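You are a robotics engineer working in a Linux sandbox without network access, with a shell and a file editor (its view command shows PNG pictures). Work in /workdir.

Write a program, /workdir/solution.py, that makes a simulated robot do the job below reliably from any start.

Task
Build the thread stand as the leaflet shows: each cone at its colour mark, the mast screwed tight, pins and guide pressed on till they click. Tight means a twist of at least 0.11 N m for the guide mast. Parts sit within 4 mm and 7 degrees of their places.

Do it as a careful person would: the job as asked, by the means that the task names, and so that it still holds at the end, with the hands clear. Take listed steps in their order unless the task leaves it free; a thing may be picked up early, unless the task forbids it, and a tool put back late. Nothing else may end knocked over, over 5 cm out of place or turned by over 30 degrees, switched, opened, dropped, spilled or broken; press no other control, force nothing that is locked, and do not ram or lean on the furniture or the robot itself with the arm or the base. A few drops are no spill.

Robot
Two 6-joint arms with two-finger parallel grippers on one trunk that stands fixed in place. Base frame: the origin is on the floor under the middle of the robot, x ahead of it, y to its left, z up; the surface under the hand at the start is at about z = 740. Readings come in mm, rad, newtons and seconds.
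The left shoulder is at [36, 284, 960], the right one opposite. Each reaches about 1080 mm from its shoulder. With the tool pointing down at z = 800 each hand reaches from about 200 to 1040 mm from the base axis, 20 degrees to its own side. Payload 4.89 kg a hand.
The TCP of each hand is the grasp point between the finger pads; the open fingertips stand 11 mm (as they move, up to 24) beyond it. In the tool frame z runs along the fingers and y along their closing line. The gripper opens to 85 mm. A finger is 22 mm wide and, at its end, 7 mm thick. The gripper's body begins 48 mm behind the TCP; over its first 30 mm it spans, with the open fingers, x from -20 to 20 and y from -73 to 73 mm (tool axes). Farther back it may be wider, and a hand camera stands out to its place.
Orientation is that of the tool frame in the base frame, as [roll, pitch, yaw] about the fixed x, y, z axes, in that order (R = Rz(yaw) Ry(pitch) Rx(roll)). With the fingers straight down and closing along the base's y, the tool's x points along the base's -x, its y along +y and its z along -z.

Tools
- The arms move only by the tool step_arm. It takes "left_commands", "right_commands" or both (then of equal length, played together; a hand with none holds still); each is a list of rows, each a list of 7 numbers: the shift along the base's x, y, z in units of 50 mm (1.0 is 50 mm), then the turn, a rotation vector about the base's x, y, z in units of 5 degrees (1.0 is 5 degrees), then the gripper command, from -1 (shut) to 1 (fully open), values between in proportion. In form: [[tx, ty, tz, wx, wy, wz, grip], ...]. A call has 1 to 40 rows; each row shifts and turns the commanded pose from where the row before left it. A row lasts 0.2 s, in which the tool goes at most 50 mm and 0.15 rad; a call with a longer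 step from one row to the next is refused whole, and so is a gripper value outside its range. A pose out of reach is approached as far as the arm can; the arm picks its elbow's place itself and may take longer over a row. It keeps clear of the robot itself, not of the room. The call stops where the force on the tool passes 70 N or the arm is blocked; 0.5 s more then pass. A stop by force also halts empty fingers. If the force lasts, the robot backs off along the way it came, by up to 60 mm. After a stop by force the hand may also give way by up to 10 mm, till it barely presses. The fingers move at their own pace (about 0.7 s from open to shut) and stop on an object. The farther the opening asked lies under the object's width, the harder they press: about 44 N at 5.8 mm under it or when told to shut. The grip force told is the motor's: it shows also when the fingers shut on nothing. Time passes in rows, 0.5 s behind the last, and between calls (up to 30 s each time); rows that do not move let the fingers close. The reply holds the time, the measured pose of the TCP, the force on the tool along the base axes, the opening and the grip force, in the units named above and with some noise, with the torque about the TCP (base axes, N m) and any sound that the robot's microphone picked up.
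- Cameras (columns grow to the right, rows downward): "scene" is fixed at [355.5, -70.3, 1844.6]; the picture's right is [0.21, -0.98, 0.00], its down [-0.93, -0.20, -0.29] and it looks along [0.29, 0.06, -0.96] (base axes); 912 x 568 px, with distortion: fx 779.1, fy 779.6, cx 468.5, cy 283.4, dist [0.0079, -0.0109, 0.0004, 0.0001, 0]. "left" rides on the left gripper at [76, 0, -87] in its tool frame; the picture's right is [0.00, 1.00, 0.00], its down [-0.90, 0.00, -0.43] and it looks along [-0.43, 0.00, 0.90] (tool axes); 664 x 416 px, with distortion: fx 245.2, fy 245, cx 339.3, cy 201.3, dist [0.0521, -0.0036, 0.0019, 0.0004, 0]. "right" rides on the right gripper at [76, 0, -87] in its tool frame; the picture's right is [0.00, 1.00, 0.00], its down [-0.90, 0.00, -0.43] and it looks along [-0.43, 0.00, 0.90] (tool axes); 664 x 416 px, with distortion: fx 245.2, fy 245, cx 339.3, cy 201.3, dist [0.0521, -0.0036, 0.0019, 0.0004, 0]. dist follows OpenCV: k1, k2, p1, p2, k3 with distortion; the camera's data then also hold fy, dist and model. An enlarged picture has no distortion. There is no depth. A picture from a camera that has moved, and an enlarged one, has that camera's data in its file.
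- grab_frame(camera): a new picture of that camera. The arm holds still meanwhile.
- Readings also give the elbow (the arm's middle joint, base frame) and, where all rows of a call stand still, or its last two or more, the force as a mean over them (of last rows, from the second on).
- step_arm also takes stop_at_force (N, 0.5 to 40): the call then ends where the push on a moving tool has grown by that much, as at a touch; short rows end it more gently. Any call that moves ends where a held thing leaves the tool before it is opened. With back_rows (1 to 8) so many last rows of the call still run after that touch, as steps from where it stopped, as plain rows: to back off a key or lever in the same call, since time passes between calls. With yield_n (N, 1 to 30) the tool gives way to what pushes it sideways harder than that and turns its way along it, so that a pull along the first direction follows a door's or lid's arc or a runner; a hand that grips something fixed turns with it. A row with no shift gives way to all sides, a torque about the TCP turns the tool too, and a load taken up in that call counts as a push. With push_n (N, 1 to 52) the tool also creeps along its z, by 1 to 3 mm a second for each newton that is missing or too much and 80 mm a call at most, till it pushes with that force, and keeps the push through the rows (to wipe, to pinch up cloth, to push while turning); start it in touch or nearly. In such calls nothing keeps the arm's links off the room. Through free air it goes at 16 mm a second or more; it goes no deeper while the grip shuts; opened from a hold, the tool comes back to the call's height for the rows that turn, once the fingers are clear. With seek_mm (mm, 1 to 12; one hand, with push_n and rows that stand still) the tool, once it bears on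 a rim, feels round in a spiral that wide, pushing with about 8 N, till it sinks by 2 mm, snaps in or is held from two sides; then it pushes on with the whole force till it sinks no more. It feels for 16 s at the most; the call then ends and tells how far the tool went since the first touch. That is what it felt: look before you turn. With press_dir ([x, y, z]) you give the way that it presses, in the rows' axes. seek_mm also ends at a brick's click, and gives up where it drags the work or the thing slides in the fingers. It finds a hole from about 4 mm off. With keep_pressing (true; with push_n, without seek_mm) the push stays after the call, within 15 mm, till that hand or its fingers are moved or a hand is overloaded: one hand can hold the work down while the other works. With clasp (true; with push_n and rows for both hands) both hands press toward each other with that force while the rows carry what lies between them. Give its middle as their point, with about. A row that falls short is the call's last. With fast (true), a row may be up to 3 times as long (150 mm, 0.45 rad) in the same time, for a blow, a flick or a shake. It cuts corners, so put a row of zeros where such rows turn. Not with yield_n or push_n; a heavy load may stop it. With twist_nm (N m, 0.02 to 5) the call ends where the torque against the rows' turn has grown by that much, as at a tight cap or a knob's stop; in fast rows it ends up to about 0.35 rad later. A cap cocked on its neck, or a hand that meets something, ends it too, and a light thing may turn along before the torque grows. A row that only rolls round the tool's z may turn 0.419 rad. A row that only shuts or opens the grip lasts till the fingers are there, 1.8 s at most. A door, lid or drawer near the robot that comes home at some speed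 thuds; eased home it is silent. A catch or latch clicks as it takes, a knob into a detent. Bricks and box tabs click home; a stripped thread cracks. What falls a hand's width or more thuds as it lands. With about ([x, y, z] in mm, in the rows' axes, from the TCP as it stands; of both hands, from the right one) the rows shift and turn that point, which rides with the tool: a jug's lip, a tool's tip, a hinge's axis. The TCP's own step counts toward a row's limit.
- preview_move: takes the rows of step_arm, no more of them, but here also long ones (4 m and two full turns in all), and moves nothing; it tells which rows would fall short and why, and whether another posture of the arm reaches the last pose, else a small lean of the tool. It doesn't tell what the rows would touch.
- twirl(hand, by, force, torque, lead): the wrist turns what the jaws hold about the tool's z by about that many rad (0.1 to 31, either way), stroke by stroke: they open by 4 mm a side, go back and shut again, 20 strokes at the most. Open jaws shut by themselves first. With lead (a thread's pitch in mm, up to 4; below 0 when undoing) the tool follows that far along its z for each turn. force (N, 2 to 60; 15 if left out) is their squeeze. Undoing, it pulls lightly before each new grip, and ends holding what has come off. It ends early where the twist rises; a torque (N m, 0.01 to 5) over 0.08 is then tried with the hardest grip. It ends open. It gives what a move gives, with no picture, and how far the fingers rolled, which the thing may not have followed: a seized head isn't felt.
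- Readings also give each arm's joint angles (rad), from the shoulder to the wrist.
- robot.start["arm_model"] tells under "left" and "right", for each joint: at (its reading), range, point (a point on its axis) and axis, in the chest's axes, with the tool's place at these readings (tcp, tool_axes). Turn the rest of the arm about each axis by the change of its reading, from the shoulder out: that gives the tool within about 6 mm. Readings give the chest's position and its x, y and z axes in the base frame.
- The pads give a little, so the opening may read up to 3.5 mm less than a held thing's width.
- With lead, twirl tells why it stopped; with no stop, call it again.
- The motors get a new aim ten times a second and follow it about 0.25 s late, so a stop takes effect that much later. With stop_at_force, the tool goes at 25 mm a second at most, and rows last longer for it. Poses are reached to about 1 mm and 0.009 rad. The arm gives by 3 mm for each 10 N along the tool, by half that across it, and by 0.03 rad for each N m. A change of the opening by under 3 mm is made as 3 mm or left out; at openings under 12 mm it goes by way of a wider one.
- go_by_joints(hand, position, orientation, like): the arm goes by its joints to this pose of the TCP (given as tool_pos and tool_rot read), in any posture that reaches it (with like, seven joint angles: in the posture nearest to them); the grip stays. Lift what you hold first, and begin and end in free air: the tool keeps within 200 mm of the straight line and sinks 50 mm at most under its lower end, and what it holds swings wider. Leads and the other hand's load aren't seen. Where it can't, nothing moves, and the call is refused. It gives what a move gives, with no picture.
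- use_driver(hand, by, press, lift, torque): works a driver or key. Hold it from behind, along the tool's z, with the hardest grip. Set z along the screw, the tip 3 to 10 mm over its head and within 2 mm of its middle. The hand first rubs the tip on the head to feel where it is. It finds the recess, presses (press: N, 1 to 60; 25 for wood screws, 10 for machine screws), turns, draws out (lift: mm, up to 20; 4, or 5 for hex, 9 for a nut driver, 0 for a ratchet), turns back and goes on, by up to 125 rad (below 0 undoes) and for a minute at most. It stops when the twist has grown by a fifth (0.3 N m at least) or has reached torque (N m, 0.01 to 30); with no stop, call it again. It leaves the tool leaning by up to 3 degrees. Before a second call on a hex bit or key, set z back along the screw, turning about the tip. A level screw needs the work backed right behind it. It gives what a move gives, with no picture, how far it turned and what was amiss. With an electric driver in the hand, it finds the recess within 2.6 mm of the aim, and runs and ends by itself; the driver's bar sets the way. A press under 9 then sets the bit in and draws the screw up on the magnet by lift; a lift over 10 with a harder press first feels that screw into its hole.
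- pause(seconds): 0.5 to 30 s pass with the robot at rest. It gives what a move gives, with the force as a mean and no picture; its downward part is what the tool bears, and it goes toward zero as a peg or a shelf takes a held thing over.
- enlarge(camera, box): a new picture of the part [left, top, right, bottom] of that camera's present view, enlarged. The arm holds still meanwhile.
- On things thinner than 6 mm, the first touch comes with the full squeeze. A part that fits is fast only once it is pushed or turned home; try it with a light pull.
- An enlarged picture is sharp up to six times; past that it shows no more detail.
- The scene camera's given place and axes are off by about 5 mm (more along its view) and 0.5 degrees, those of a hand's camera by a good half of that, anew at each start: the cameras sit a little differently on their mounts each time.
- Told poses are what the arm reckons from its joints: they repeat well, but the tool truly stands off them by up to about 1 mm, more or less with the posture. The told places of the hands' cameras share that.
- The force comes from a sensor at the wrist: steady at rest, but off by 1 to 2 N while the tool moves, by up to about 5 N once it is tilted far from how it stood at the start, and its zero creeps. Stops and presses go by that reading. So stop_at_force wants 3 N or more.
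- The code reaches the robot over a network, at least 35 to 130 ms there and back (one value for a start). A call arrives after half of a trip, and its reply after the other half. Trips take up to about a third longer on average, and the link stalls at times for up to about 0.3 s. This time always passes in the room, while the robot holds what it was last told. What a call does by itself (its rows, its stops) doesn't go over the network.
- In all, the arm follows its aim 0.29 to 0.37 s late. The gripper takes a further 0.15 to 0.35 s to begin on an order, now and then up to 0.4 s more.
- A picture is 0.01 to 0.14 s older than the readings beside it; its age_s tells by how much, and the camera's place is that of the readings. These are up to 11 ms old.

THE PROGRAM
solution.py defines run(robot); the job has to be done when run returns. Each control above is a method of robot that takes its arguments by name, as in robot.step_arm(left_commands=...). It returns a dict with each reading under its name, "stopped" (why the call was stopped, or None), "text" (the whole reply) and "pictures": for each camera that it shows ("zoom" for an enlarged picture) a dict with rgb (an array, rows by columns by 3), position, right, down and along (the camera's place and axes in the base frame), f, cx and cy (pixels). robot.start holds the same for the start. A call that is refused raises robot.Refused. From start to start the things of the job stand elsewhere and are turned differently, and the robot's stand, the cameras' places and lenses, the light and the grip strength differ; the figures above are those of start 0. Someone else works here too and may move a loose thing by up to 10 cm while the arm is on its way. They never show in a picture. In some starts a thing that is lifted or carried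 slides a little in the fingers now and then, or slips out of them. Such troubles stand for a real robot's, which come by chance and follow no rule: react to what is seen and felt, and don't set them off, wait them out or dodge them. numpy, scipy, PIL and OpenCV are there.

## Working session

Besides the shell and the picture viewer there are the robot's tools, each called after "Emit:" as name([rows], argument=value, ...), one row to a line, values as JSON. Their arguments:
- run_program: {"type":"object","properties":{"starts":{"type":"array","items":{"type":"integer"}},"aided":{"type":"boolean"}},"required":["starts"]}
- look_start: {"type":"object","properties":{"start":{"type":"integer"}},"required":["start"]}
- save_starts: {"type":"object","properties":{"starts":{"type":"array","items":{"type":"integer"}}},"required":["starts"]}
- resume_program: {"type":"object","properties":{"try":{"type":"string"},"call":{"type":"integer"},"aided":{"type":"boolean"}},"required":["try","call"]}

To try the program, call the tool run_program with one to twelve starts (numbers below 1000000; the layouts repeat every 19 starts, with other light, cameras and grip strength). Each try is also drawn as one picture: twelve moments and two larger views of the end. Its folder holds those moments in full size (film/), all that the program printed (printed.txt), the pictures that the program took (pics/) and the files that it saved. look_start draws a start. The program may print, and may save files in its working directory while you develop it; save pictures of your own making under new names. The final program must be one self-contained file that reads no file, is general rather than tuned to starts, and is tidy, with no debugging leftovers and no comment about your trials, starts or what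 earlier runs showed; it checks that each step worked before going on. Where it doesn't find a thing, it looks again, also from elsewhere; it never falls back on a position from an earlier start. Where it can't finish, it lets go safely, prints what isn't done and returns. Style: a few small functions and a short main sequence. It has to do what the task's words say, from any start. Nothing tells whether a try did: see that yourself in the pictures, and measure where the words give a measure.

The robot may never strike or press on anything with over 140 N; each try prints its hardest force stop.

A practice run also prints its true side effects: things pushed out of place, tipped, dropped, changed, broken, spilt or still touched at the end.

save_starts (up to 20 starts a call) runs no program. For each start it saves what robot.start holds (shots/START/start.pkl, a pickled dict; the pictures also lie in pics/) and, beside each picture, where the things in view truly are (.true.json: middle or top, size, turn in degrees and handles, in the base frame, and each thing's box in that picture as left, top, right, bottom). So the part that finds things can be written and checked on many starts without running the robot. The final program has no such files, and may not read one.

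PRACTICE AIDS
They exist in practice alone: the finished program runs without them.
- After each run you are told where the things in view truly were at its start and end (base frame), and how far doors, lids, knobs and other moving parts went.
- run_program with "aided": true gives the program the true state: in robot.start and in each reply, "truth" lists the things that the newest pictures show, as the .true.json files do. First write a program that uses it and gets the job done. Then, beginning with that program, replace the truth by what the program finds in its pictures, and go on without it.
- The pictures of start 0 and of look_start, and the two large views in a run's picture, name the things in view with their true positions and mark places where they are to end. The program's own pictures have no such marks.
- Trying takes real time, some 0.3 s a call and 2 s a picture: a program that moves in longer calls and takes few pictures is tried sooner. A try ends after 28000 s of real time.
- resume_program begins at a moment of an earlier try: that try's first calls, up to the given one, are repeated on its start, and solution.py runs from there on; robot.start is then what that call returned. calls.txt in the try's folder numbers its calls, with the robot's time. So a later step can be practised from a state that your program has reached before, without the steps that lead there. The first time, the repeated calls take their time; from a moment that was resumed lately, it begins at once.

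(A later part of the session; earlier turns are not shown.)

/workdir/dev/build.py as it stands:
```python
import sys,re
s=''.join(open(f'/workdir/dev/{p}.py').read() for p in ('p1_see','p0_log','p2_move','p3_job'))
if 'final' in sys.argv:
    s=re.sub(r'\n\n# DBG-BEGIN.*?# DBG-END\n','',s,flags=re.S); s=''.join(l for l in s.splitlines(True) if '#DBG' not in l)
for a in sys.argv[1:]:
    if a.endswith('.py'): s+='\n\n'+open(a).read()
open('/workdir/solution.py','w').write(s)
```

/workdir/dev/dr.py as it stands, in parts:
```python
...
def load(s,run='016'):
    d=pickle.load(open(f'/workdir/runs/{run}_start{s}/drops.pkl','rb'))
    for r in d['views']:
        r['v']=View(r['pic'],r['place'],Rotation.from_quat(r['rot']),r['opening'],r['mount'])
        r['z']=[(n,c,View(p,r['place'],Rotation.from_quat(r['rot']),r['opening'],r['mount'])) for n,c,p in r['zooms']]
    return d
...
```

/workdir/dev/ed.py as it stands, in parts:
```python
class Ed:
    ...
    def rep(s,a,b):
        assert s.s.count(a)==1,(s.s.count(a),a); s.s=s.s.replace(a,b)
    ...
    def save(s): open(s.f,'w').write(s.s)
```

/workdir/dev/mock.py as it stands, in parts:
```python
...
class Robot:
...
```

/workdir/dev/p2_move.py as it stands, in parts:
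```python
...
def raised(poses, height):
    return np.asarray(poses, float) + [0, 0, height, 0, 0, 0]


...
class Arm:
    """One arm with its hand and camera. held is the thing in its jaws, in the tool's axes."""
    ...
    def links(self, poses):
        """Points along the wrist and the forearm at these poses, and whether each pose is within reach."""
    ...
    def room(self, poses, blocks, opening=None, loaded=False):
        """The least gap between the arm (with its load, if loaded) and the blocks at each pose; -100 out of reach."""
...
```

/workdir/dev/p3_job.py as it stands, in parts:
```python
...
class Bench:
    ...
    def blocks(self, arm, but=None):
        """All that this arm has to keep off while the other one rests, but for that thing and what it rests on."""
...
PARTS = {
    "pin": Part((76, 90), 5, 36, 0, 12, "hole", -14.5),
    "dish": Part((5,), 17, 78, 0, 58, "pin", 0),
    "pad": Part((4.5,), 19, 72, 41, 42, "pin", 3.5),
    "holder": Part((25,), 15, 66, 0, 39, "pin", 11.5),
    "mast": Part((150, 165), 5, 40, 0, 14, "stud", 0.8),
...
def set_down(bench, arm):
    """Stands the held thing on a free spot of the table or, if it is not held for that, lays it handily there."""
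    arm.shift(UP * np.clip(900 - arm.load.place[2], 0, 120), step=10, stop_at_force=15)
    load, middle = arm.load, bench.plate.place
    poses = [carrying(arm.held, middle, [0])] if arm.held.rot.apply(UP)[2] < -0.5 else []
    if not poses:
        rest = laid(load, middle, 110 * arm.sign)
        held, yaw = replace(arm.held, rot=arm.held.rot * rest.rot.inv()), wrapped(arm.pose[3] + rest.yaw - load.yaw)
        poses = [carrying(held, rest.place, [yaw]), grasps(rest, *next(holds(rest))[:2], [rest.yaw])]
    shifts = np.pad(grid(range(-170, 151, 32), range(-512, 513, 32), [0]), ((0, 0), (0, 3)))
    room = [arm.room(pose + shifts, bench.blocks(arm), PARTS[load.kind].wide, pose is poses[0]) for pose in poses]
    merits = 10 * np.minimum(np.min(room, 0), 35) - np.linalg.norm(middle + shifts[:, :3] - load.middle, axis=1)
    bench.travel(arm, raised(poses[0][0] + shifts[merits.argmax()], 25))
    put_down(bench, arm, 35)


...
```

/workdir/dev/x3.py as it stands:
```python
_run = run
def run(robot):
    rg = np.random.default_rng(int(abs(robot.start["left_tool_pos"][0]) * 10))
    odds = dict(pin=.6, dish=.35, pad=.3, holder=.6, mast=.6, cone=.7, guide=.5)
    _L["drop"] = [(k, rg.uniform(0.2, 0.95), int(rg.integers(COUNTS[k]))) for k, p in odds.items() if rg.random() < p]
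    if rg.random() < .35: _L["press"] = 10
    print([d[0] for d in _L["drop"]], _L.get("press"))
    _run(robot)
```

```bash
cd /workdir/dev; cat p1_see.py
```

```text
"""Builds the thread stand: pins, dishes, pads, holders, mast, cones and guide, in the leaflet's order.

Lengths are in mm and angles in degrees. A thing's place is the middle of its underside.
A hand's pose is (x, y, z, yaw, tilt, roll); with no tilt and roll the fingers point straight down.
"""
from contextlib import suppress
from dataclasses import dataclass, field, replace
from functools import cached_property
from itertools import product

import cv2
import numpy as np
from scipy.optimize import least_squares
from scipy.spatial.transform import Rotation

TABLE_Z, PLATE_Z = 740.0, 761.0
UP = np.array([0.0, 0.0, 1.0])
RANDOM = np.random.default_rng(0)


class Trouble(Exception):
    """A step did not work."""


def turn(yaw):
    return Rotation.from_euler("z", yaw, degrees=True)


def spun(points, yaws):
    """The points turned about z by each of the yaws: an array of yaws by points by 3."""
    angle = np.radians(yaws)[:, None]
    cos, sin, (x, y, z) = np.cos(angle), np.sin(angle), np.asarray(points, float).T
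    return np.stack([cos * x - sin * y, sin * x + cos * y, z + 0 * cos], -1)


def apart(a, b):
    """The level distance between two places."""
    return float(np.hypot(a[0] - b[0], a[1] - b[1]))


def wrapped(angle):
    return (angle + 180) % 360 - 180


@dataclass(eq=False)
class Thing:
    kind: str
    place: np.ndarray
    rot: Rotation = field(default_factory=Rotation.identity)
    score: float = 1.0
    colour: str = ""
    shown: tuple = (-1, 999)  # the heights between which its outline is looked for

    @property
    def length(self):
        return max(box[5] for box in BULK[self.kind])

    @property
    def radius(self):
        return max(box[4] for box in BULK[self.kind])

    @property
    def middle(self):
        return self.at(UP * self.length / 2)

    @property
    def lying(self):
        return bool(self.rot.apply(UP)[2] < 0.7)

    @property
    def yaw(self):
        """Where its x points, or its top if it lies."""
        x, y, _ = self.rot.apply(UP if self.lying else [1, 0, 0])
        return np.degrees(np.arctan2(y, x))

    @property
    def boxes(self):
        """The room that it takes, as rows (x, y, yaw, half length, half width, corner radius, top)."""
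        if self.lying:
            x, y, z = self.middle
            return [[x, y, self.yaw, self.length / 2 - self.radius / 2, 0, self.radius, z + self.radius]]
        return [[*self.at([x, y, 0])[:2], self.yaw, length, width, radius, self.place[2] + height]
                for x, y, length, width, radius, height in BULK[self.kind]]

    @property
    def top(self):
        return max(box[6] for box in self.boxes)

    @property
    def floor(self):
        """The height of the table or of the plate, whichever it rests on."""
        low = self.middle[2] - self.radius if self.lying else self.place[2]
        return PLATE_Z if low > TABLE_Z + 7 else TABLE_Z

    @property
    def astray(self):
        return self.lying or self.floor == PLATE_Z

    def lower(self, length):
        return replace(self, shown=(-1, length))

    def upper(self, length):
        return replace(self, shown=(self.length - length, 999))

    def at(self, points):
        return self.place + self.rot.apply(points)


# ---------------------------------------------------------------- what the things look like

MAT, FELT, WOOD, YELLOW, RED, BLUE, DARK, LIGHT, GLARE, OTHER, STRAY = (1 << bit for bit in range(11))
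TABLE, PALE, METAL, THREAD = MAT | GLARE, LIGHT | GLARE, DARK | LIGHT, YELLOW | RED | BLUE
GREY = DARK | PALE
SOLID = FELT | WOOD | THREAD | GREY | OTHER
COLOURS = {"yellow": YELLOW, "red": RED, "blue": BLUE}
HOLES = np.array([[0, 95, 21], [0, 0, 21], [0, -95, 21]], float)
MARKS = HOLES + [-43, 0, 0.3]
STUD = np.array([72, 0, 21], float)
RACK_PINS, RACK_MAST = [[-75, 0, 6], [-27, 0, 6], [21, 0, 6]], [75, 0, 6]


def grid(xs, ys, zs):
    return np.array(list(product(xs, ys, zs)), float)


def ring(radii, z, count=12):
    return spun(grid(radii, [0], [z]), np.arange(count) * 360 / count).reshape(-1, 3)


def around(points, radius):
    return (np.asarray(points)[:, None] + ring([radius], 0, 4)).reshape(-1, 3)


def lying_pattern(length, radius, colours):
    along, beyond = np.linspace(-0.42, 0.42, 9) * length, length / 2 + 8 + 0.6 * radius
    return ([(grid([0], [0], [radius]), colours)],
            [(grid(along[::8], [0], [radius]), colours), (grid(along, [-0.4 * radius, 0.4 * radius], [radius]), colours),
             (np.r_[grid(along[::2], [-1.2 * radius - 8, 1.2 * radius + 8], [radius]),
                    grid([-beyond, beyond], [-3, 0, 3], [radius])], TABLE)],
            np.arange(-90, 90, 3))


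# Each kind is a list of tests (points, colours they should show). The first list is laid out with x pointing
# away from the camera, the second is tried at each of the yaws.
PATTERNS = {
    "dish": ([(grid([0], [17], [5]), DARK), (ring([35, 40], 5), TABLE), (ring([14, 20, 26], 7), DARK)], [], []),
    "pad": ([(grid([0], [16], [8]), FELT), (ring([12, 17, 22], 8), FELT), (ring([31, 36], 4), TABLE)], [], []),
    "holder": ([(grid([0], [0], [40]), GREY), (grid([-16, 0, 16], [-28, 28], [20]), TABLE), (ring([11], 40), PALE),
                (ring([3], 40, 6), DARK), (np.r_[grid([-28], [-9, 9], [0]), grid([26], [-9, 9], [40])], TABLE),
                (np.r_[grid([-19], [-6, 6], [2]), grid([0], [-17, 17], [4, 16])], SOLID)], [], []),
    "cone": ([(grid([0], [0], [110]), GREY), (grid([0], [-19, 19], [20, 45, 70, 90]), THREAD),
              (ring([4, 9], 110, 8), GREY), (grid([-22], [-8, 0, 8], [14]), THREAD),
              (np.r_[grid([0], [-35, 35], [10, 50, 90]), grid([-36], [-10, 10], [0])], TABLE | FELT | WOOD | GREY)],
             [], []),
    "guide": ([(grid([0], [0], [26]), GREY), (ring([24], 13), TABLE), (ring([9], 26, 8), GREY)],
              [(grid([-45], [0], [8]), METAL), (grid([-71], [-60, 60], [8]), METAL),
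               (grid([-75, -67], [-80, -60, -30, 30, 60, 80], [8]), METAL),
               (grid([-86, -56], [-100, -70, -40, 40, 70, 100], [6]), TABLE)],
              np.arange(-180, 180, 3)),
    "rack": ([(grid([0], [20], [26]), WOOD), (ring([27], 26), WOOD | PALE)],
             [(grid([98], [0], [26]), WOOD), (grid([-98, 98], [-26, 0, 26], [26]), WOOD),
              (grid([-116, 116], [-20, 0, 20], [13]), TABLE | GREY), (grid([-50, 0, 50], [-26, 26], [26]), WOOD),
              (grid([-90, -30, 30, 90], [-46, 46], [13]), TABLE | GREY)],
             np.arange(-180, 0, 2)),
    "plate": ([(grid([0], [0], [21]), GREY), (ring([24], 21, 6), PALE), (ring([43], 21, 24), PALE | THREAD)],
              [(MARKS[1:2], THREAD), (around(MARKS, 3), THREAD), (around(HOLES, 2), DARK),
               (np.r_[around(HOLES, 13), grid([30, 80], [-125, -50, 50, 125], [21])], PALE)],
              np.arange(-20, 21, 2)),
    "leaflet": ([(grid([6], [0], [8]), GREY), (ring([14], 0, 8), TABLE | GREY), (grid([-12], [-4, 4], [0]), TABLE)],
                [(grid([6], np.arange(-200, 201, 40), [8]), GREY), (grid([-7], np.arange(-200, 201, 40), [0]), TABLE),
                 (grid([6], [-222, 222], [4]), TABLE), (grid([6], [-200, 200], [8]), GREY)],
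                np.arange(-20, 21, 1)),
    "lying pin": lying_pattern(105, 6, STRAY), "lying mast": lying_pattern(190, 8, STRAY),
    "lying cone": lying_pattern(90, 24, THREAD),
    "lying holder": ([(grid([0], [0], [18]), STRAY), (ring([7, 14], 18), STRAY), (ring([10], 18), GREY),
                      (ring([36], 18), TABLE)], [], []),
}

# How a part lies on its side: the lean of its axis, the height of its middle, and where along it to take it.
LYING = {"pin": (90, 6, 62), "mast": (91.5, 9, 90), "cone": (94.5, 24.5, 70), "holder": (96, 18, 23)}

# Edges: level circles (x, y, z, radius, side), where side 1 shows only toward the camera and -1 only away from it,
# and the flanks of round shafts (low z, its radius, high z, its radius).
OUTLINES = {
    "hole": ([(0, 0, 0, 6.2, 0)], []),
    "mark": ([(0, 0, 0, 7.8, 0)], []),
    "stud": ([(0, 0, 8, 3.2, 0), (0, 0, 0, 4, 1)], []),
    "pin": ([(0, 0, 105, 4, 0), (0, 0, 0, 5.5, 1)], [(2, 6, 98, 6)]),
    "mast": ([(0, 0, 190, 5.4, 0), (0, 0, 188, 7, 0), (0, 0, 0.5, 11, 1), (0, 0, 38, 11, 1), (0, 0, 40, 7, 1)],
             [(2, 11.2, 36, 11.2), (44, 7, 186, 7)]),
    "dish": ([(0, 0, 9.6, 29, 0), (0, 0, 9.6, 27, 0), (0, 0, 0.4, 29, 1), (0, 0, 0.4, 6.9, -1), (0, 0, 3.3, 6.9, 1)], []),
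    "pad": ([(0, 0, 7.2, 25.2, 0), (0, 0, 0.8, 25.2, 1), (0, 0, 0.8, 6.9, -1), (0, 0, 7.2, 6.9, 0)], []),
    "holder": ([(0, 0, 40, 6.75, 0), (0, 0, 40, 14.1, 0), (0, 0, 0, 21.7, 1), (0, 0, 3, 21.7, 1)], []),
    "cone": ([(0, 0, 110, 11, 0), (0, 0, 110, 13, -1), (0, 0, 100, 14.2, 1), (0, 0, 99.5, 19.8, 0),
              (0, 0, 10, 28, 1)], [(15, 29, 92, 22.5)]),
    "guide": ([(0, 0, 26.3, 12.9, 0), (0, 0, 4, 12.9, 1), *((-71.2, y, 10.2, 3.2, 0) for y in (-94.8, 0, 94.8))], []),
    "lying pin": ([(0, 0, 105, 4, 1), (0, 0, 0, 5.5, 1)], [(1, 6, 8, 6), (10, 6, 97, 6), (99, 5.8, 104.5, 4.2)]),
    "lying mast": ([(0, 0, 190, 5.4, 1), (0, 0, 0, 11, 1)], [(2, 11, 36, 11), (44, 7, 115, 7), (115, 7, 186, 7)]),
    "lying holder": ([(0, 0, 40, 15, 1), (0, 0, 0, 21.7, 1)], [(3, 21, 39, 15.5)]),
    "lying cone": ([(0, 0, 110, 13, 1), (0, 0, 0, 28, 1), (0, 0, 10, 28, 1), (0, 0, 99.5, 19.8, 1)],
                   [(15, 29, 92, 22.5), (101, 14, 109, 13)]),
}

# The room that a thing takes: boxes with rounded corners (x, y, half length, half width, corner radius, height).
BULK = {
    "pin": [(0, 0, 0, 0, 6, 105)], "mast": [(0, 0, 0, 0, 7, 190), (0, 0, 0, 0, 11, 40)],
    "dish": [(0, 0, 0, 0, 29, 10)], "pad": [(0, 0, 0, 0, 26, 8)], "holder": [(0, 0, 0, 0, 22, 40)],
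    "cone": [(0, 0, 0, 0, 29, 60), (0, 0, 0, 0, 24, 110)],
    "guide": [(0, 0, 0, 0, 13, 26), (-35, 0, 35, 7, 0, 12), (-71, 0, 9, 105, 0, 12)],
    "rack": [(0, 0, 93, 23, 12, 26)],
    "top": [(18.5, 0, 73.5, 140, 0, 21)],
    "rim": [(-55, 0, 0, 140, 0, 21), (92, 0, 0, 140, 0, 21), (18.5, -140, 73.5, 0, 0, 21), (18.5, 140, 73.5, 0, 0, 21)],
    "leaflet": [(120 + z / 2, 0, 120, 212, 0, z + 28) for z in range(0, 280, 28)],
    # The plate is fixed to the table, so it also tells where the walls are and the strip of stores along the back one.
    "plate": [(18.5, 0, 73.5, 140, 0, 21), (72, 0, 0, 0, 4, 29), (665, 0, 300, 900, 0, 110),
              (760, 0, 300, 900, 0, 2000), (0, -925, 1500, 300, 0, 2000)],
}


# ---------------------------------------------------------------- seeing

def fingertip(opening):
    """How far the fingertips stand beyond the TCP."""
    return np.interp(opening, [0, 30, 50, 60, 70, 85], [24, 23.8, 21.3, 19.1, 16.5, 11.3])


class View:
    """A hand camera's picture. mount corrects the camera's told pose: its shift and turn, then the arm's shift."""

    def __init__(self, picture, tool_place, tool_rot, opening, mount):
        self.picture, self.tool_place, self.tool_rot, self.opening = picture, tool_place, tool_rot, opening
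        self.told = Rotation.from_matrix([picture["right"], picture["down"], picture["along"]]).as_matrix()
        self.focal = np.array([picture["f"], picture.get("fy", picture["f"])])
        self.centre = np.array([picture["cx"], picture["cy"]])
        self.lens = np.array(picture.get("dist", np.zeros(5)), float)
        self.size = np.array(picture["rgb"].shape[1::-1])
        self.remount(mount)

    def remount(self, mount):
        self.place = self.picture["position"] + mount[:3] @ self.told + mount[6:9]
        self.axes = Rotation.from_rotvec(mount[3:6], degrees=True).as_matrix() @ self.told
        return self

    def pixels(self, points):
        local = (points - self.place) @ self.axes.T
        x, y = (np.clip(local[..., i] / np.maximum(local[..., 2], 1e-3), -2, 2) for i in (0, 1))
        (k1, k2, p1, p2, k3), r2 = self.lens, x * x + y * y
        gain = 1 + r2 * (k1 + r2 * (k2 + r2 * k3))
        bent = [x * gain + 2 * p1 * x * y + p2 * (r2 + 2 * x * x), y * gain + 2 * p2 * x * y + p1 * (r2 + 2 * y * y)]
        return np.stack(bent, -1) * self.focal + self.centre

    def behind_hand(self, points, margin=0.0):
        """Whether the fingers or the palm hide these points."""
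        to_tool = self.tool_rot.as_matrix()
        eye, ray = (self.place - self.tool_place) @ to_tool, (points - self.place) @ to_tool
        hidden = np.zeros(points.shape[:-1], bool)
        for x, end, gap in [(x, fingertip(self.opening), self.opening / 2) for x in (11, 0, -11)] + [(20, -58, -9)]:
            share = (x - eye[0]) / np.minimum(ray[..., 0], -1e-6)
            y, z = eye[1] + share * ray[..., 1], eye[2] + share * ray[..., 2]
            hidden |= (share < 1) & (z < end + margin) & (abs(y) > gap - margin)
        return hidden

    def shows(self, points):
        pixels = self.pixels(points)
        return ((pixels > 2) & (pixels < self.size - 3)).all(-1) & ~self.behind_hand(points, 2.5)

    @cached_property
    def logs(self):
        return np.log(cv2.GaussianBlur(np.float32(self.picture["rgb"]), (0, 0), 0.8) + 8)

    @cached_property
    def paint(self):
        """Each pixel's colour class, judged against the table's own colour; 0 where the hand is in the way."""
        slopes = (np.dstack(np.meshgrid(*map(np.arange, self.size))) - self.centre) / self.focal
        slopes /= 1 + self.lens[0] * 0.85 * (slopes ** 2).sum(-1, keepdims=True)
        seen = ~self.behind_hand(self.place + 1000 * (slopes @ self.axes[:2] + self.axes[2]), 5)
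        red, light, blue = self.logs[..., 0] - self.logs[..., 1], self.logs[..., 1], self.logs[..., 2] - self.logs[..., 1]
        green = -np.maximum(red, blue)
        glare = (light > np.log(255)) & (green > 0.04)
        table = seen & (green > 0.7 * np.percentile(green[seen], 85))
        red, blue = red - np.median(red[table]), blue - np.median(blue[table])
        table = seen & (abs(red) < 0.06) & (abs(blue) < 0.06)
        sums = [cv2.blur(np.float32(image), (121, 121)) for image in (light * table, table)]
        light = light - (sums[0] + 0.02 * np.median(light[table])) / (sums[1] + 0.02)
        grey = (red + blue > 0.1) & (red > 0.03) & (red < 0.36) & (blue > -0.06) & (blue < 0.36)
        rules = [((red > 0.6) & (blue > -0.15), RED), ((blue < -0.25) & (red > 0) & (red < -0.7 * blue), YELLOW),
                 ((red > 0.2) & (blue < -0.08), WOOD), ((blue > 0.36) & (red < 0.1), BLUE),
                 ((red < -0.17) & (blue < 0.05), FELT), (light < -0.9, DARK), (grey & glare, GLARE),
                 (grey, DARK * (light < -0.1) + LIGHT * (light > -0.4)), ((abs(red) < 0.17) & (abs(blue) < 0.17), MAT)]
        paint = np.select(*zip(*rules), OTHER)
        behind_pins = cv2.morphologyEx(np.uint8(paint == WOOD), cv2.MORPH_CLOSE, np.ones((25, 25), np.uint8))
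        return np.pad((paint | WOOD * behind_pins) * seen, 1).astype(np.uint16)

    def cover(self, things):
        """The pixels of the paint that these things cover."""
        covered = np.zeros(self.paint.shape, np.uint8)
        for thing in things:
            for x, y, length, width, radius, height in BULK[thing.kind]:
                corners = grid([x - length, x + length], [y - width, y + width], [0, height])
                pixels = self.pixels(thing.at((corners[:, None] + ring([radius + 2], 0)).reshape(-1, 3)))
                cv2.fillConvexPoly(covered, cv2.convexHull(np.int32(pixels + 1.5)), 1)
        return covered > 0

    def hide(self, things):
        self.paint = self.paint * ~self.cover(things)

    def mark_strays(self, plate):
        """Paints the bare plate as table too, and what is neither as STRAY."""
        detail = abs(self.logs - cv2.GaussianBlur(self.logs, (0, 0), 1.6)).mean(-1)
        plain = cv2.morphologyEx(np.uint8(detail < 0.012 + 2.5 * np.median(detail)), cv2.MORPH_OPEN, np.ones((7, 7)))
        bare = (self.paint & MAT > 0) | (np.pad(plain, 1) > 0) & (self.paint & PALE > 0) & self.cover([replace(plate, kind="top")])
        self.paint = np.where(bare, self.paint | GLARE, (self.paint | STRAY) * (self.paint > 0))
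        self.hide([replace(plate, kind="rim")])

    def paint_at(self, points):
        pixels = np.clip(self.pixels(points) + 1.5, 0, self.size + 1).astype(int)
        return self.paint[pixels[..., 1], pixels[..., 0]]

    @cached_property
    def edges(self):
        """Edge strength with its doubled direction, from widely to finely blurred."""
        logs = cv2.GaussianBlur(self.logs, (0, 0), 1.0)
        dx, dy = cv2.Sobel(logs, cv2.CV_32F, 1, 0), cv2.Sobel(logs, cv2.CV_32F, 0, 1)
        doubled = np.dstack([(dx * dx - dy * dy).sum(-1), 2 * (dx * dy).sum(-1)])
        size = np.sqrt(np.linalg.norm(doubled, axis=-1, keepdims=True)) + 1e-6
        doubled /= size * (size + 4 * np.median(size))
        return {blur: cv2.GaussianBlur(doubled, (0, 0), blur) * np.float32(np.hypot(1, blur / 3)) for blur in (8, 4, 2, 1)}


def sift(view, tests, places, yaws, scores):
    """Multiplies the scores by the share of each test that holds, and keeps the poses that still may be right."""
    for points, colours in tests:
        paint = view.paint_at(places[:, None] + spun(points, yaws))
        seen = (paint > 0).sum(1)
        scores = scores * (paint & colours > 0).sum(1) / np.maximum(seen, 0.8 * len(points))
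        good = scores > 0.3
        places, yaws, scores = places[good], yaws[good], scores[good]
    return places, yaws, scores


def find(view, kind, area, floor=TABLE_Z):
    """The things of this kind that rest at the floor's height within area (x0, x1, y0, y1), the best match first."""
    facing, turned, tried = PATTERNS[kind]
    places = np.stack(np.meshgrid(np.arange(*area[:2], 3.0), np.arange(*area[2:], 3.0), floor), -1).reshape(-1, 3)
    away = (places - view.place).T
    near = np.hypot(*away[:2]) < -1.4 * away[2]
    places, yaws, scores = sift(view, facing, places[near], np.degrees(np.arctan2(away[1], away[0]))[near], 1.0)
    if turned:
        places, yaws, scores = sift(view, turned, places.repeat(len(tried), 0), np.tile(tried, len(places)),
                                    scores.repeat(len(tried)))
    things = []
    while len(scores):
        best = scores.argmax()
        distance, swing = np.linalg.norm(places - places[best], axis=1), wrapped(yaws - yaws[best])
        peak = (distance < 15) & (scores > 0.9 * scores[best]) & ((abs(swing) < 15) | (not turned))
        yaw = yaws[best] + swing[peak].mean() if turned else 0
        things.append(Thing(kind, places[peak].mean(0), turn(yaw), scores[best]))
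        places, yaws, scores = places[distance > 45], yaws[distance > 45], scores[distance > 45]
    return things


def colour_at(views, points):
    paint = np.array([view.paint_at(points) for view in views])
    return max(COLOURS, key=lambda name: (paint == COLOURS[name]).sum())


def colour_of(view, thing):
    return colour_at([view], thing.at(ring([17], 60))) if thing.kind == "cone" else ""


def outline(thing, eye):
    """Points on the edges that a thing shows to an eye, and the edges' directions there, in the thing's axes."""
    (circles, flanks), eye = OUTLINES["lying " * thing.lying + thing.kind], thing.rot.inv().apply(eye - thing.place)
    points, directions = [], []
    for x, y, z, radius, side in circles:
        out = ring([1], 0, 36)
        rim = [x, y, z] + radius * out
        shown = side * ((eye - rim) * out).sum(1) >= 0
        points.append(rim[shown])
        directions.append(np.cross(UP, out)[shown])
    for low, low_radius, high, high_radius in flanks:
        reach = np.hypot(*eye[:2])
        for sign in (-1, 1) if reach > 1.5 * low_radius else ():
            out = turn(sign * np.degrees(np.arccos(low_radius / reach))).apply([eye[0] / reach, eye[1] / reach, 0])
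            points.append(np.linspace(out * low_radius + UP * low, out * high_radius + UP * high, 24))
            directions.append(np.gradient(points[-1], axis=0))
    points, directions = np.concatenate(points), np.concatenate(directions)
    wanted = (points[:, 2] > thing.shown[0]) & (points[:, 2] < thing.shown[1])
    return points[wanted], directions[wanted]


def edge_meter(view, changed, change, scale):
    """A function that tells how well a thing's outline, after changes near this one, lies on the view's edges."""
    now = changed(change)
    points, directions = (array * scale for array in outline(now, view.place))
    shown = view.shows(now.at(points))
    points, directions = np.r_[points[:1], points[shown]], np.r_[directions[:1], directions[shown]]
    pixels = view.pixels(now.at(points))
    along = (view.pixels(now.at(points + 0.1 * directions)) - pixels) @ [1, 1j]
    across = -along ** 2 / (abs(along) ** 2 + 1e-12)
    slopes = np.array([view.pixels(changed(change + step).at(points)) - pixels for step in 0.01 * np.eye(6)]) / 0.01

    def meter(changes, blur):
        moved = np.float32(pixels + np.tensordot(changes - change, slopes, 1))
        found = cv2.remap(view.edges[blur], moved, None, cv2.INTER_LINEAR)
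        return found[..., 0] * across.real + found[..., 1] * across.imag
    return meter


def fit(views, thing, spread, axes=Rotation.identity(), pivot=0.0, scale=1.0):
    """The thing with its outline laid on the views' edges. spread says how far it may be shifted along and turned
    about the axes; it turns about the point at the height pivot."""
    middle, spread = thing.at(UP * pivot), np.array(spread, float)

    def changed(change):
        rot = Rotation.from_rotvec(axes.apply(change[3:] * spread[3:]), degrees=True) * thing.rot
        return replace(thing, place=middle + axes.apply(change[:3] * spread[:3]) - rot.apply(UP * pivot), rot=rot)

    def search(blurs):
        best, cover, least = np.zeros(6), np.eye(6), 20
        for blur in blurs:
            meters = [edge_meter(view, changed, best, scale) for view in views]
            for count in (4000 if blur == blurs[0] else 250, 250, 250, 250):
                changes = np.r_[[best], RANDOM.multivariate_normal(best, cover, count).clip(-3, 3) * (spread > 0)]
                found = np.hstack([meter(changes, blur) for meter in meters])
                least = max(least, found.shape[1])
                scores = found.sum(1) / least - 0.004 * (changes ** 2).sum(1)
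                elite = changes[np.argsort(-scores)[:20]]
                best, cover = elite[0], 0.25 * cover + (elite - elite[0]).T @ (elite - elite[0]) / 20
        return replace(changed(best), score=float(scores.max()))

    fitted = max(map(search, [(8, 4, 2, 1), (4, 2, 1), (2, 1)]), key=lambda found: found.score)
    log_fit(views, thing, fitted, scale)  #DBG
    return fitted


def laid(thing, spot, heading):
    """The thing on its side, with its middle over the spot and its top toward the heading."""
    lean, height, _ = LYING[thing.kind]
    rot = Rotation.from_euler("ZY", [heading, lean], degrees=True)
    return replace(thing, place=spot + UP * height - rot.apply(UP * thing.length / 2), rot=rot, shown=(-1, 999))


def fit_posture(views, thing):
    """The part as it fits the view best, standing or lying and whichever way its top points."""
    spot, fits = np.r_[thing.middle[:2], thing.floor], []
    if not thing.lying or thing.kind == "holder":
        standing = replace(thing, place=spot, rot=turn(thing.yaw))
        fits.append(fit(views, standing, [5, 5, 0, 0, 0, 2.5 * (thing.kind == "guide")]))
    if thing.lying or thing.kind == "holder":
        for heading in thing.yaw + np.arange(0, 360, 30 if thing.kind == "holder" else 180):
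            spread = [10 if thing.length > 50 else 4, 4, 3, 0, 2.5, 300 / thing.length]
            fits.append(fit(views, laid(thing, spot, heading), spread, turn(heading), thing.length / 2))
    log("   postures", sorted(round(seen.score, 2) for seen in fits)[::-1][:3])  #DBG
    best = max(fits, key=lambda seen: seen.score)
    return laid(best, np.r_[best.middle[:2], thing.floor], best.yaw) if best.lying else best


def on_plate(plate, place, margin):
    return (abs(plate.rot.inv().apply(place - plate.at([18.5, 0, 0]))[:2]) < np.add([73.5, 140], margin)).all()


def strays(view, kind, plate):
    """What may be a part of this kind, standing or lying, on the table or the plate; the likeliest first."""
    (x, y, _), things = plate.place, []
    areas = {TABLE_Z: (x - 215, x + 440, y - 605, y + 605), PLATE_Z: (x - 65, x + 102, y - 150, y + 150)}
    for name, (floor, area) in product([name for name in PATTERNS if name.endswith(kind)], areas.items()):
        for match in find(view, name, area, floor):
            thing = replace(match, kind=kind)
            if floor == PLATE_Z or not on_plate(plate, match.place, 0):
                things.append(thing if name == kind else laid(thing, match.place, match.yaw))
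    return sorted(things, key=lambda thing: -thing.score)


def calibrate(views, plate):
    """The camera's mount (see View) and the plate's yaw that make the views agree on the plate's holes and marks."""
    sightings = []
    for view in views:
        seen = (find(view, "plate", np.repeat(plate.place[:2], 2) + [-21, 21, -21, 21]) + [plate])[0]
        for kind, point in [("hole", hole) for hole in HOLES] + [("mark", mark) for mark in MARKS]:
            if view.shows(around([seen.at(point)], 14)).all():
                circle = fit([view], Thing(kind, seen.at(point)), [2.5, 2.5, 0, 0, 0, 0])
                if circle.score > 0.35:
                    sightings.append((view, point, view.pixels(circle.place)))

    def misses(unknown):
        for view in views:
            view.remount(unknown[:9])
        placed = Thing("plate", plate.place, turn(unknown[9]))
        return np.r_[np.ravel([view.pixels(placed.at(point)) - pixel for view, point, pixel in sightings]),
                     unknown * 0.15 / [3, 3, 3, 0.5, 0.5, 0.5, 8, 8, 1, 5]]

    if len(sightings) < 12:
        raise Trouble("too little of the base plate shows")
    solved = least_squares(misses, np.zeros(10), loss="cauchy", f_scale=0.3)
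    log("calib", len(sightings), solved.x, np.percentile(abs(solved.fun), [50, 90]).round(2).tolist())  #DBG
    return solved.x[:9], solved.x[9]
```

```bash
cd /workdir/dev; cat t22.py; cat sm.py; python3 build.py x3.py; python3 -c "import ast;ast.parse(open('/workdir/solution.py').read())"; nproc
```

```text
import sys; args=sys.argv[1:]; sys.argv=sys.argv[:1]
from mock import *
from multiprocessing import Pool
import os,collections
def trial(seed):
    os.makedirs(f'/tmp/mk{os.getpid()}',exist_ok=True); os.chdir(f'/tmp/mk{os.getpid()}')
    rg=np.random.default_rng(seed); n=int(rg.choice([n for n in LAY if n!=10])); kind=['pin','holder','mast','cone'][seed%4]
    S.Bench.notice=lambda b,v:None; S.Arm.look=lambda s:1; S.sight=lambda a,s:s.home; S.Arm.zoom=lambda s,*a,**k:1
    S.fit=lambda v,t,*a:S.replace(t,place=t.place.copy(),score=1.); S.check_hold=lambda a:None; S.is_fast=lambda a:True; S.press=lambda a,f:True
    S.inspect=lambda a,t:S.replace(t,score=1.)
    r=Robot(n); b=S.Bench(r); S.log_start(b); b.plate=S.Thing('plate',np.array([*data.MID[n],740.])); b.mapped=True; b.marks=['yellow','red','blue']
    b.things=[S.Thing(k,p,S.turn(y),1,c) for k,p,y,c in LAY[n]]
    i=S.STEPS.index((kind,1))
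    for k,st in S.STEPS[:i+1]:
        site=S.site_of(b,k,st); t=b.loose(k,site.home.colour)[0]; b.forget(t)
        if (k,st)!=(kind,1): b.fitted.append(site.home)
    for _ in range(999):
        p=b.plate.at([rg.normal(20,110),rg.normal(0,170),0]); p[2]=761 if S.on_plate(b.plate,p,0) else 740
        t=S.laid(S.Thing(kind,p,colour=site.home.colour),p,rg.uniform(-180,180))
        c=t.at(S.grid([0],[0],np.linspace(t.radius*.7,t.length-t.radius*.7,9))); c[:,2]=p[2]+12
        if abs(p[0]-b.plate.place[0])<200 and S.clearance(c[None],np.full(9,min(9.9,t.radius)),b.blocks(b.arms[0],t if 0 else None)[:] if p[2]==740 else [x for x in b.blocks(b.arms[0]) if x[6]!=761])[0]>max(0,t.radius-10): break
    b.things.append(t); res='ok'
    try: S.install(b,site)
    except S.Trouble as e: res=str(e)
    L=open('log.txt').read().split('\n')
    return kind,res,tuple(l.split('[')[1].split()[4].split('.')[0] for l in L if ' grasp' in l),n,(p-b.plate.place).round().tolist(),round(t.yaw),[l[15:] for l in L if 'TROUBLE' in l][:1],seed
R=Pool(4).map(trial,range(int(args[0])))
print(collections.Counter((r[0],r[1],len(r[2])) for r in R))
for r in [r for r in R if r[1]!='ok' or len(r[2])>3 or r[6]][:25]: print(r[0],r[1][:20],r[2][:4],*r[3:])
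"""compact summary of runs: python3 dev/sm.py 014 [start]"""
import sys,glob,re
for d in sorted(glob.glob(f'/workdir/runs/{sys.argv[1]}_start{sys.argv[2] if len(sys.argv)>2 else "*"}')):
    L=open(d+'/log.txt').read().splitlines(); out=[]; cur=None
    for l in L:
        t=l[:6].strip(); b=l[7:].strip()
        if b.startswith('=='): cur=[b.split("'")[1][:3],0,'']; out.append(cur)
        elif cur is None: continue
        elif b.startswith('tap'): cur[1]+=1
        elif b.startswith('held') and 'FAR' in b: cur[2]+='F'
        elif b.startswith('TROUBLE'): cur[2]+=f'<{t} {b[8:]}>'
        elif b.startswith('survey'): cur[2]+='S'
        elif b.startswith('new') : cur[2]+='n'
        elif b.startswith('gone') : cur[2]+='g'
        elif b.startswith('pull') : cur[2]+='p'
        elif b.startswith('way') and int(b.split()[-1])<4: cur[2]+='w'
        elif b.startswith('reply') and 'snap' not in b: cur[2]+=f'<{t} {b[6:50]}>'
    print(d.split('/')[-1],L[-1][:6],' '.join(f'{k}{n}{x}' for k,n,x in out))
2
```

```bash
cd /workdir/dev; cat mock.py | head -60; sed -e 's/^R=Pool.*/R=[trial(int(a)) for a in args]; print(open("log.txt").read()); sys.exit()/' t22.py > t23.py; OMP_NUM_THREADS=1 python3 t23.py 20 | cut -c1-170 | head -30;  OMP_NUM_THREADS=1 python3 t23.py 25 | cut -c1-170 | head -30
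```

```text
import sys,pickle,numpy as np,copy,time; sys.path.insert(0,'/workdir'); sys.path.insert(0,'/workdir/dev')
import solution as S, data
from scipy.spatial.transform import Rotation as Rot
LAY=pickle.load(open('/workdir/dev/lay.pkl','rb'))
class Robot:
    class Refused(Exception): pass
    def __init__(s,n):
        s.start=pickle.load(open(f'/workdir/shots/{n}/start.pkl','rb')); s.r={k:v for k,v in s.start.items() if k!='pictures'}; s.r['stopped']=None; s.yaw={'left':0,'right':0}; s.calls=0
    def step_arm(s,**k):
        s.calls+=1
        for h,sg in (('left',1),('right',-1)):
            rows=k.get(h+'_commands')
            if not rows: continue
            assert len(rows)<=40
            p=np.array(s.r[h+'_tool_pos']); R=Rot.from_euler('xyz',s.r[h+'_tool_rot'])
            for r in rows:
                r=np.array(r); assert np.linalg.norm(r[:3])<=1 and np.linalg.norm(r[3:6])*5<=8.59 and abs(r[6])<=1,r
                p=p+r[:3]*50; R=Rot.from_rotvec(r[3:6]*5,degrees=True)*R; s.yaw[h]+=r[5]*5
                s.r['time_s']+=max(.2,np.linalg.norm(r[:3])*2*('stop_at_force' in k))
            s.r['time_s']+=.6
            s.r={**s.r,h+'_tool_pos':p,h+'_tool_rot':R.as_euler('xyz'),h+'_joint angles':[0]*6+[np.radians(s.yaw[h])*sg],'stopped':None}
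        return s.r
    def twirl(s,**k): return {**s.r,'stopped':'twist'}
def go(n):
    def notice(b,v):
        if not getattr(b,'once',0): b.once=1; b.things=[S.Thing(k,p,S.turn(y),1,c) for k,p,y,c in LAY[n]]
    S.Bench.notice=notice; S.Arm.look=lambda s:1; S.sight=lambda a,s:s.home; S.Arm.zoom=lambda s,*a,**k:1
    S.find=lambda *a:[S.Thing('plate',np.array([*data.MID[n],740.]))]
    S.fit=lambda v,t,*a:S.Thing(t.kind,t.place.copy(),t.rot,1.,t.colour); S.check_hold=lambda a:None; S.is_fast=lambda a:True; S.press=lambda a,f:True
    def cal(v,p): S.log('calibviews',len(v)); return np.zeros(9),0
    S.calibrate=cal; S.colour_at=lambda v,P:['yellow','red','blue'][int(round(1-(P[0][1]-data.MID[n][1])/95))]
    r=Robot(n); t=time.process_time(); S.run(r); L=open('log.txt').read().split('\n')
    print(n,'sim',round(r.r['time_s']),'calls',r.calls,'cpu',round(time.process_time()-t),[l.split()[-1] for l in L if 'calibv' in l],' '.join(f"{l.split()[2][:3]}{l.split()[3][0].upper()}{l.split('[')[1].split()[4].split('.')[0]}:{l.split()[-1]}" for l in L if ' grasp' in l))
    print('   ',[l[7:] for l in L if ' way [' in l and int(l.split()[-1])<6 or ' mast ' in l and 'grasp' not in l and 'CONF' not in l])
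for n in map(int,sys.argv[1:]): go(n)
   0.0 grasp pin right [762.83 -223.76 785.92  35.63  0.00  0.00] 14
   3.4 seen [813.23 -187.64 767.00] [0.00 0.00 0.00] 0.0 1.0
   5.7 low [0.00 0.00 0.00 -0.00 -0.00 0.00] [0.00 0.00 0.00] 1.0
  18.8 set pin [552.96 -245.67 736.00] [-0.34 -0.94 0.00] [531.75 -303.93 754.92  70.00  -0.00  -0.00]
  21.0 grasp pin right [530.54 -307.25 765.69 -110.00 -45.00  0.00] 36
  28.6 seen [552.96 -245.67 746.00] [0.00 0.00 0.00] 0.0 1.0
  30.9 low [0.00 0.00 0.00 0.00 0.00 0.00] [0.00 0.00 0.00] 1.0
  38.6 way [0.00 0.00 0.00 0.00 0.00 0.00] [515.31 -263.00 830.54  0.00  45.00  0.00] -100
  38.6 TROUBLE no clear way
  39.4 way [0.00 0.00 0.00 0.00 0.00 0.00] [515.31 -263.00 830.54  0.00  45.00  0.00] -100
  39.4 TROUBLE no clear way
  40.2 way [0.00 0.00 0.00 0.00 0.00 0.00] [515.31 -263.00 830.54  0.00  45.00  0.00] -100
  40.2 TROUBLE no clear way
  41.0 way [0.00 0.00 0.00 0.00 0.00 0.00] [515.31 -263.00 830.54  0.00  45.00  0.00] -100
  41.0 TROUBLE no clear way
  41.8 way [0.00 0.00 0.00 0.00 0.00 0.00] [515.31 -263.00 830.54  0.00  45.00  0.00] -100
  41.8 TROUBLE no clear way
  42.6 way [0.00 0.00 0.00 0.00 0.00 0.00] [515.31 -263.00 830.54  0.00  45.00  0.00] -100
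  42.6 TROUBLE no clear way
  43.4 way [0.00 0.00 0.00 0.00 0.00 0.00] [515.31 -263.00 830.54  0.00  45.00  0.00] -100
  43.4 TROUBLE no clear way
  44.2 way [0.00 0.00 0.00 0.00 0.00 0.00] [515.31 -263.00 830.54  0.00  45.00  0.00] -100
  44.2 TROUBLE no clear way

   0.0 grasp holder left [563.80 379.52 767.13 -98.72 -51.00  0.00] 37
   6.4 seen [569.03 413.65 760.09] [0.00 0.00 0.00] 0.0 1.0
   9.7 low [0.00 0.00 0.00 -0.00 0.00 -0.00] [0.00 0.00 0.00] 1.0
  16.9 way [0.00 0.00 0.00 0.00 0.00 0.00] [552.39 399.00 798.61  0.00 45.00  0.00] -100
  16.9 TROUBLE no clear way
  17.7 way [0.00 0.00 0.00 0.00 0.00 0.00] [552.39 399.00 798.61  0.00 45.00  0.00] -100
  17.7 TROUBLE no clear way
  18.5 way [0.00 0.00 0.00 0.00 0.00 0.00] [552.39 399.00 798.61  0.00 45.00  0.00] -100
  18.5 TROUBLE no clear way
  19.3 way [0.00 0.00 0.00 0.00 0.00 0.00] [552.39 399.00 798.61  0.00 45.00  0.00] -100
  19.3 TROUBLE no clear way
  20.1 way [0.00 0.00 0.00 0.00 0.00 0.00] [552.39 399.00 798.61  0.00 45.00  0.00] -100
  20.1 TROUBLE no clear way
  20.9 way [0.00 0.00 0.00 0.00 0.00 0.00] [552.39 399.00 798.61  0.00 45.00  0.00] -100
  20.9 TROUBLE no clear way
  21.7 way [0.00 0.00 0.00 0.00 0.00 0.00] [552.39 399.00 798.61  0.00 45.00  0.00] -100
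  21.7 TROUBLE no clear way
  22.5 way [0.00 0.00 0.00 0.00 0.00 0.00] [552.39 399.00 798.61  0.00 45.00  0.00] -100
  22.5 TROUBLE no clear way
  23.3 way [0.00 0.00 0.00 0.00 0.00 0.00] [552.39 399.00 798.61  0.00 45.00  0.00] -100
  23.3 TROUBLE no clear way
```

```bash
cd /workdir/dev; cat > /tmp/q.py <<'E'
import sys; sys.path.insert(0,'/workdir/dev')
from mock import *
r=Robot(9); a=S.Arm(r,'right')
print(a.base)
for z in (795,805,830,880,950): print(z,a.links(np.array([[515.3,-263,z,0,45,0]]))[1])
E
python3 /tmp/q.py; cat ed.py
```

```text
[  60.20 -420.00  960.00]
795 [ True]
805 [ True]
830 [False]
880 [False]
950 [ True]
class Ed:
    def __init__(s,f): s.f=f; s.s=open(f).read()
    def rep(s,a,b):
        assert s.s.count(a)==1,(s.s.count(a),a); s.s=s.s.replace(a,b)
    def fn(s,name,new):
        a=s.s.index(f'\ndef {name}(')+1; b=s.s.find('\n\n\n',a)
        s.s=s.s[:a]+new.strip('\n')+(s.s[b:] if b>0 else '\n') if new else s.s[:a]+s.s[b+3:]
    def meth(s,name,new):
        a=s.s.index(f'\n    def {name}(')+1; b=min(x for x in (s.s.find('\n\n    def ',a),s.s.find('\n\n    @',a),s.s.find('\n\n\n',a),len(s.s)) if x>0)
        s.s=s.s[:a]+new.strip('\n')+s.s[b:]
    def save(s): open(s.f,'w').write(s.s)
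```

```bash
cd /workdir/dev; python3 - <<'E'
from ed import Ed
e=Ed('p3_job.py')
e.rep("""    room = [arm.room(pose + shifts, bench.blocks(arm), PARTS[load.kind].wide, pose is poses[0]) for pose in poses]
""","""    room = [arm.room(raised(pose + shifts, height), bench.blocks(arm), PARTS[load.kind].wide, pose is poses[0])
            for pose in poses for height in (0, 50, 110)]
""")
e.save()
E
python3 build.py; OMP_NUM_THREADS=1 timeout 550 python3 t22.py 240 | cut -c1-220
```

```text
Counter({('cone', 'ok', 2): 44, ('mast', 'ok', 2): 42, ('pin', 'ok', 3): 38, ('holder', 'ok', 3): 35, ('holder', 'ok', 2): 24, ('pin', 'ok', 2): 22, ('mast', 'ok', 3): 18, ('cone', 'ok', 3): 13, ('cone', 'no arm can get 
cone no arm can get at th ('-49', '-49', '-49', '-49') 12 [167.0, -84.0, 0.0] -12 ['no arm can get at the cone'] 7
cone no arm can get at th ('-49', '-49', '-49', '-49') 1 [163.0, 1.0, 0.0] -8 ['no arm can get at the cone'] 79
cone no arm can get at th ('-49', '-49', '-49', '-49') 12 [174.0, 9.0, 0.0] 56 ['no arm can get at the cone'] 143
holder no arm can get at th ('-51', '-51', '-51', '-51') 12 [-109.0, -136.0, 0.0] 105 ['no arm can get at the holder'] 161
```

```bash
cd /workdir/dev; python3 build.py x3.py
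```

```text
(no output)
```

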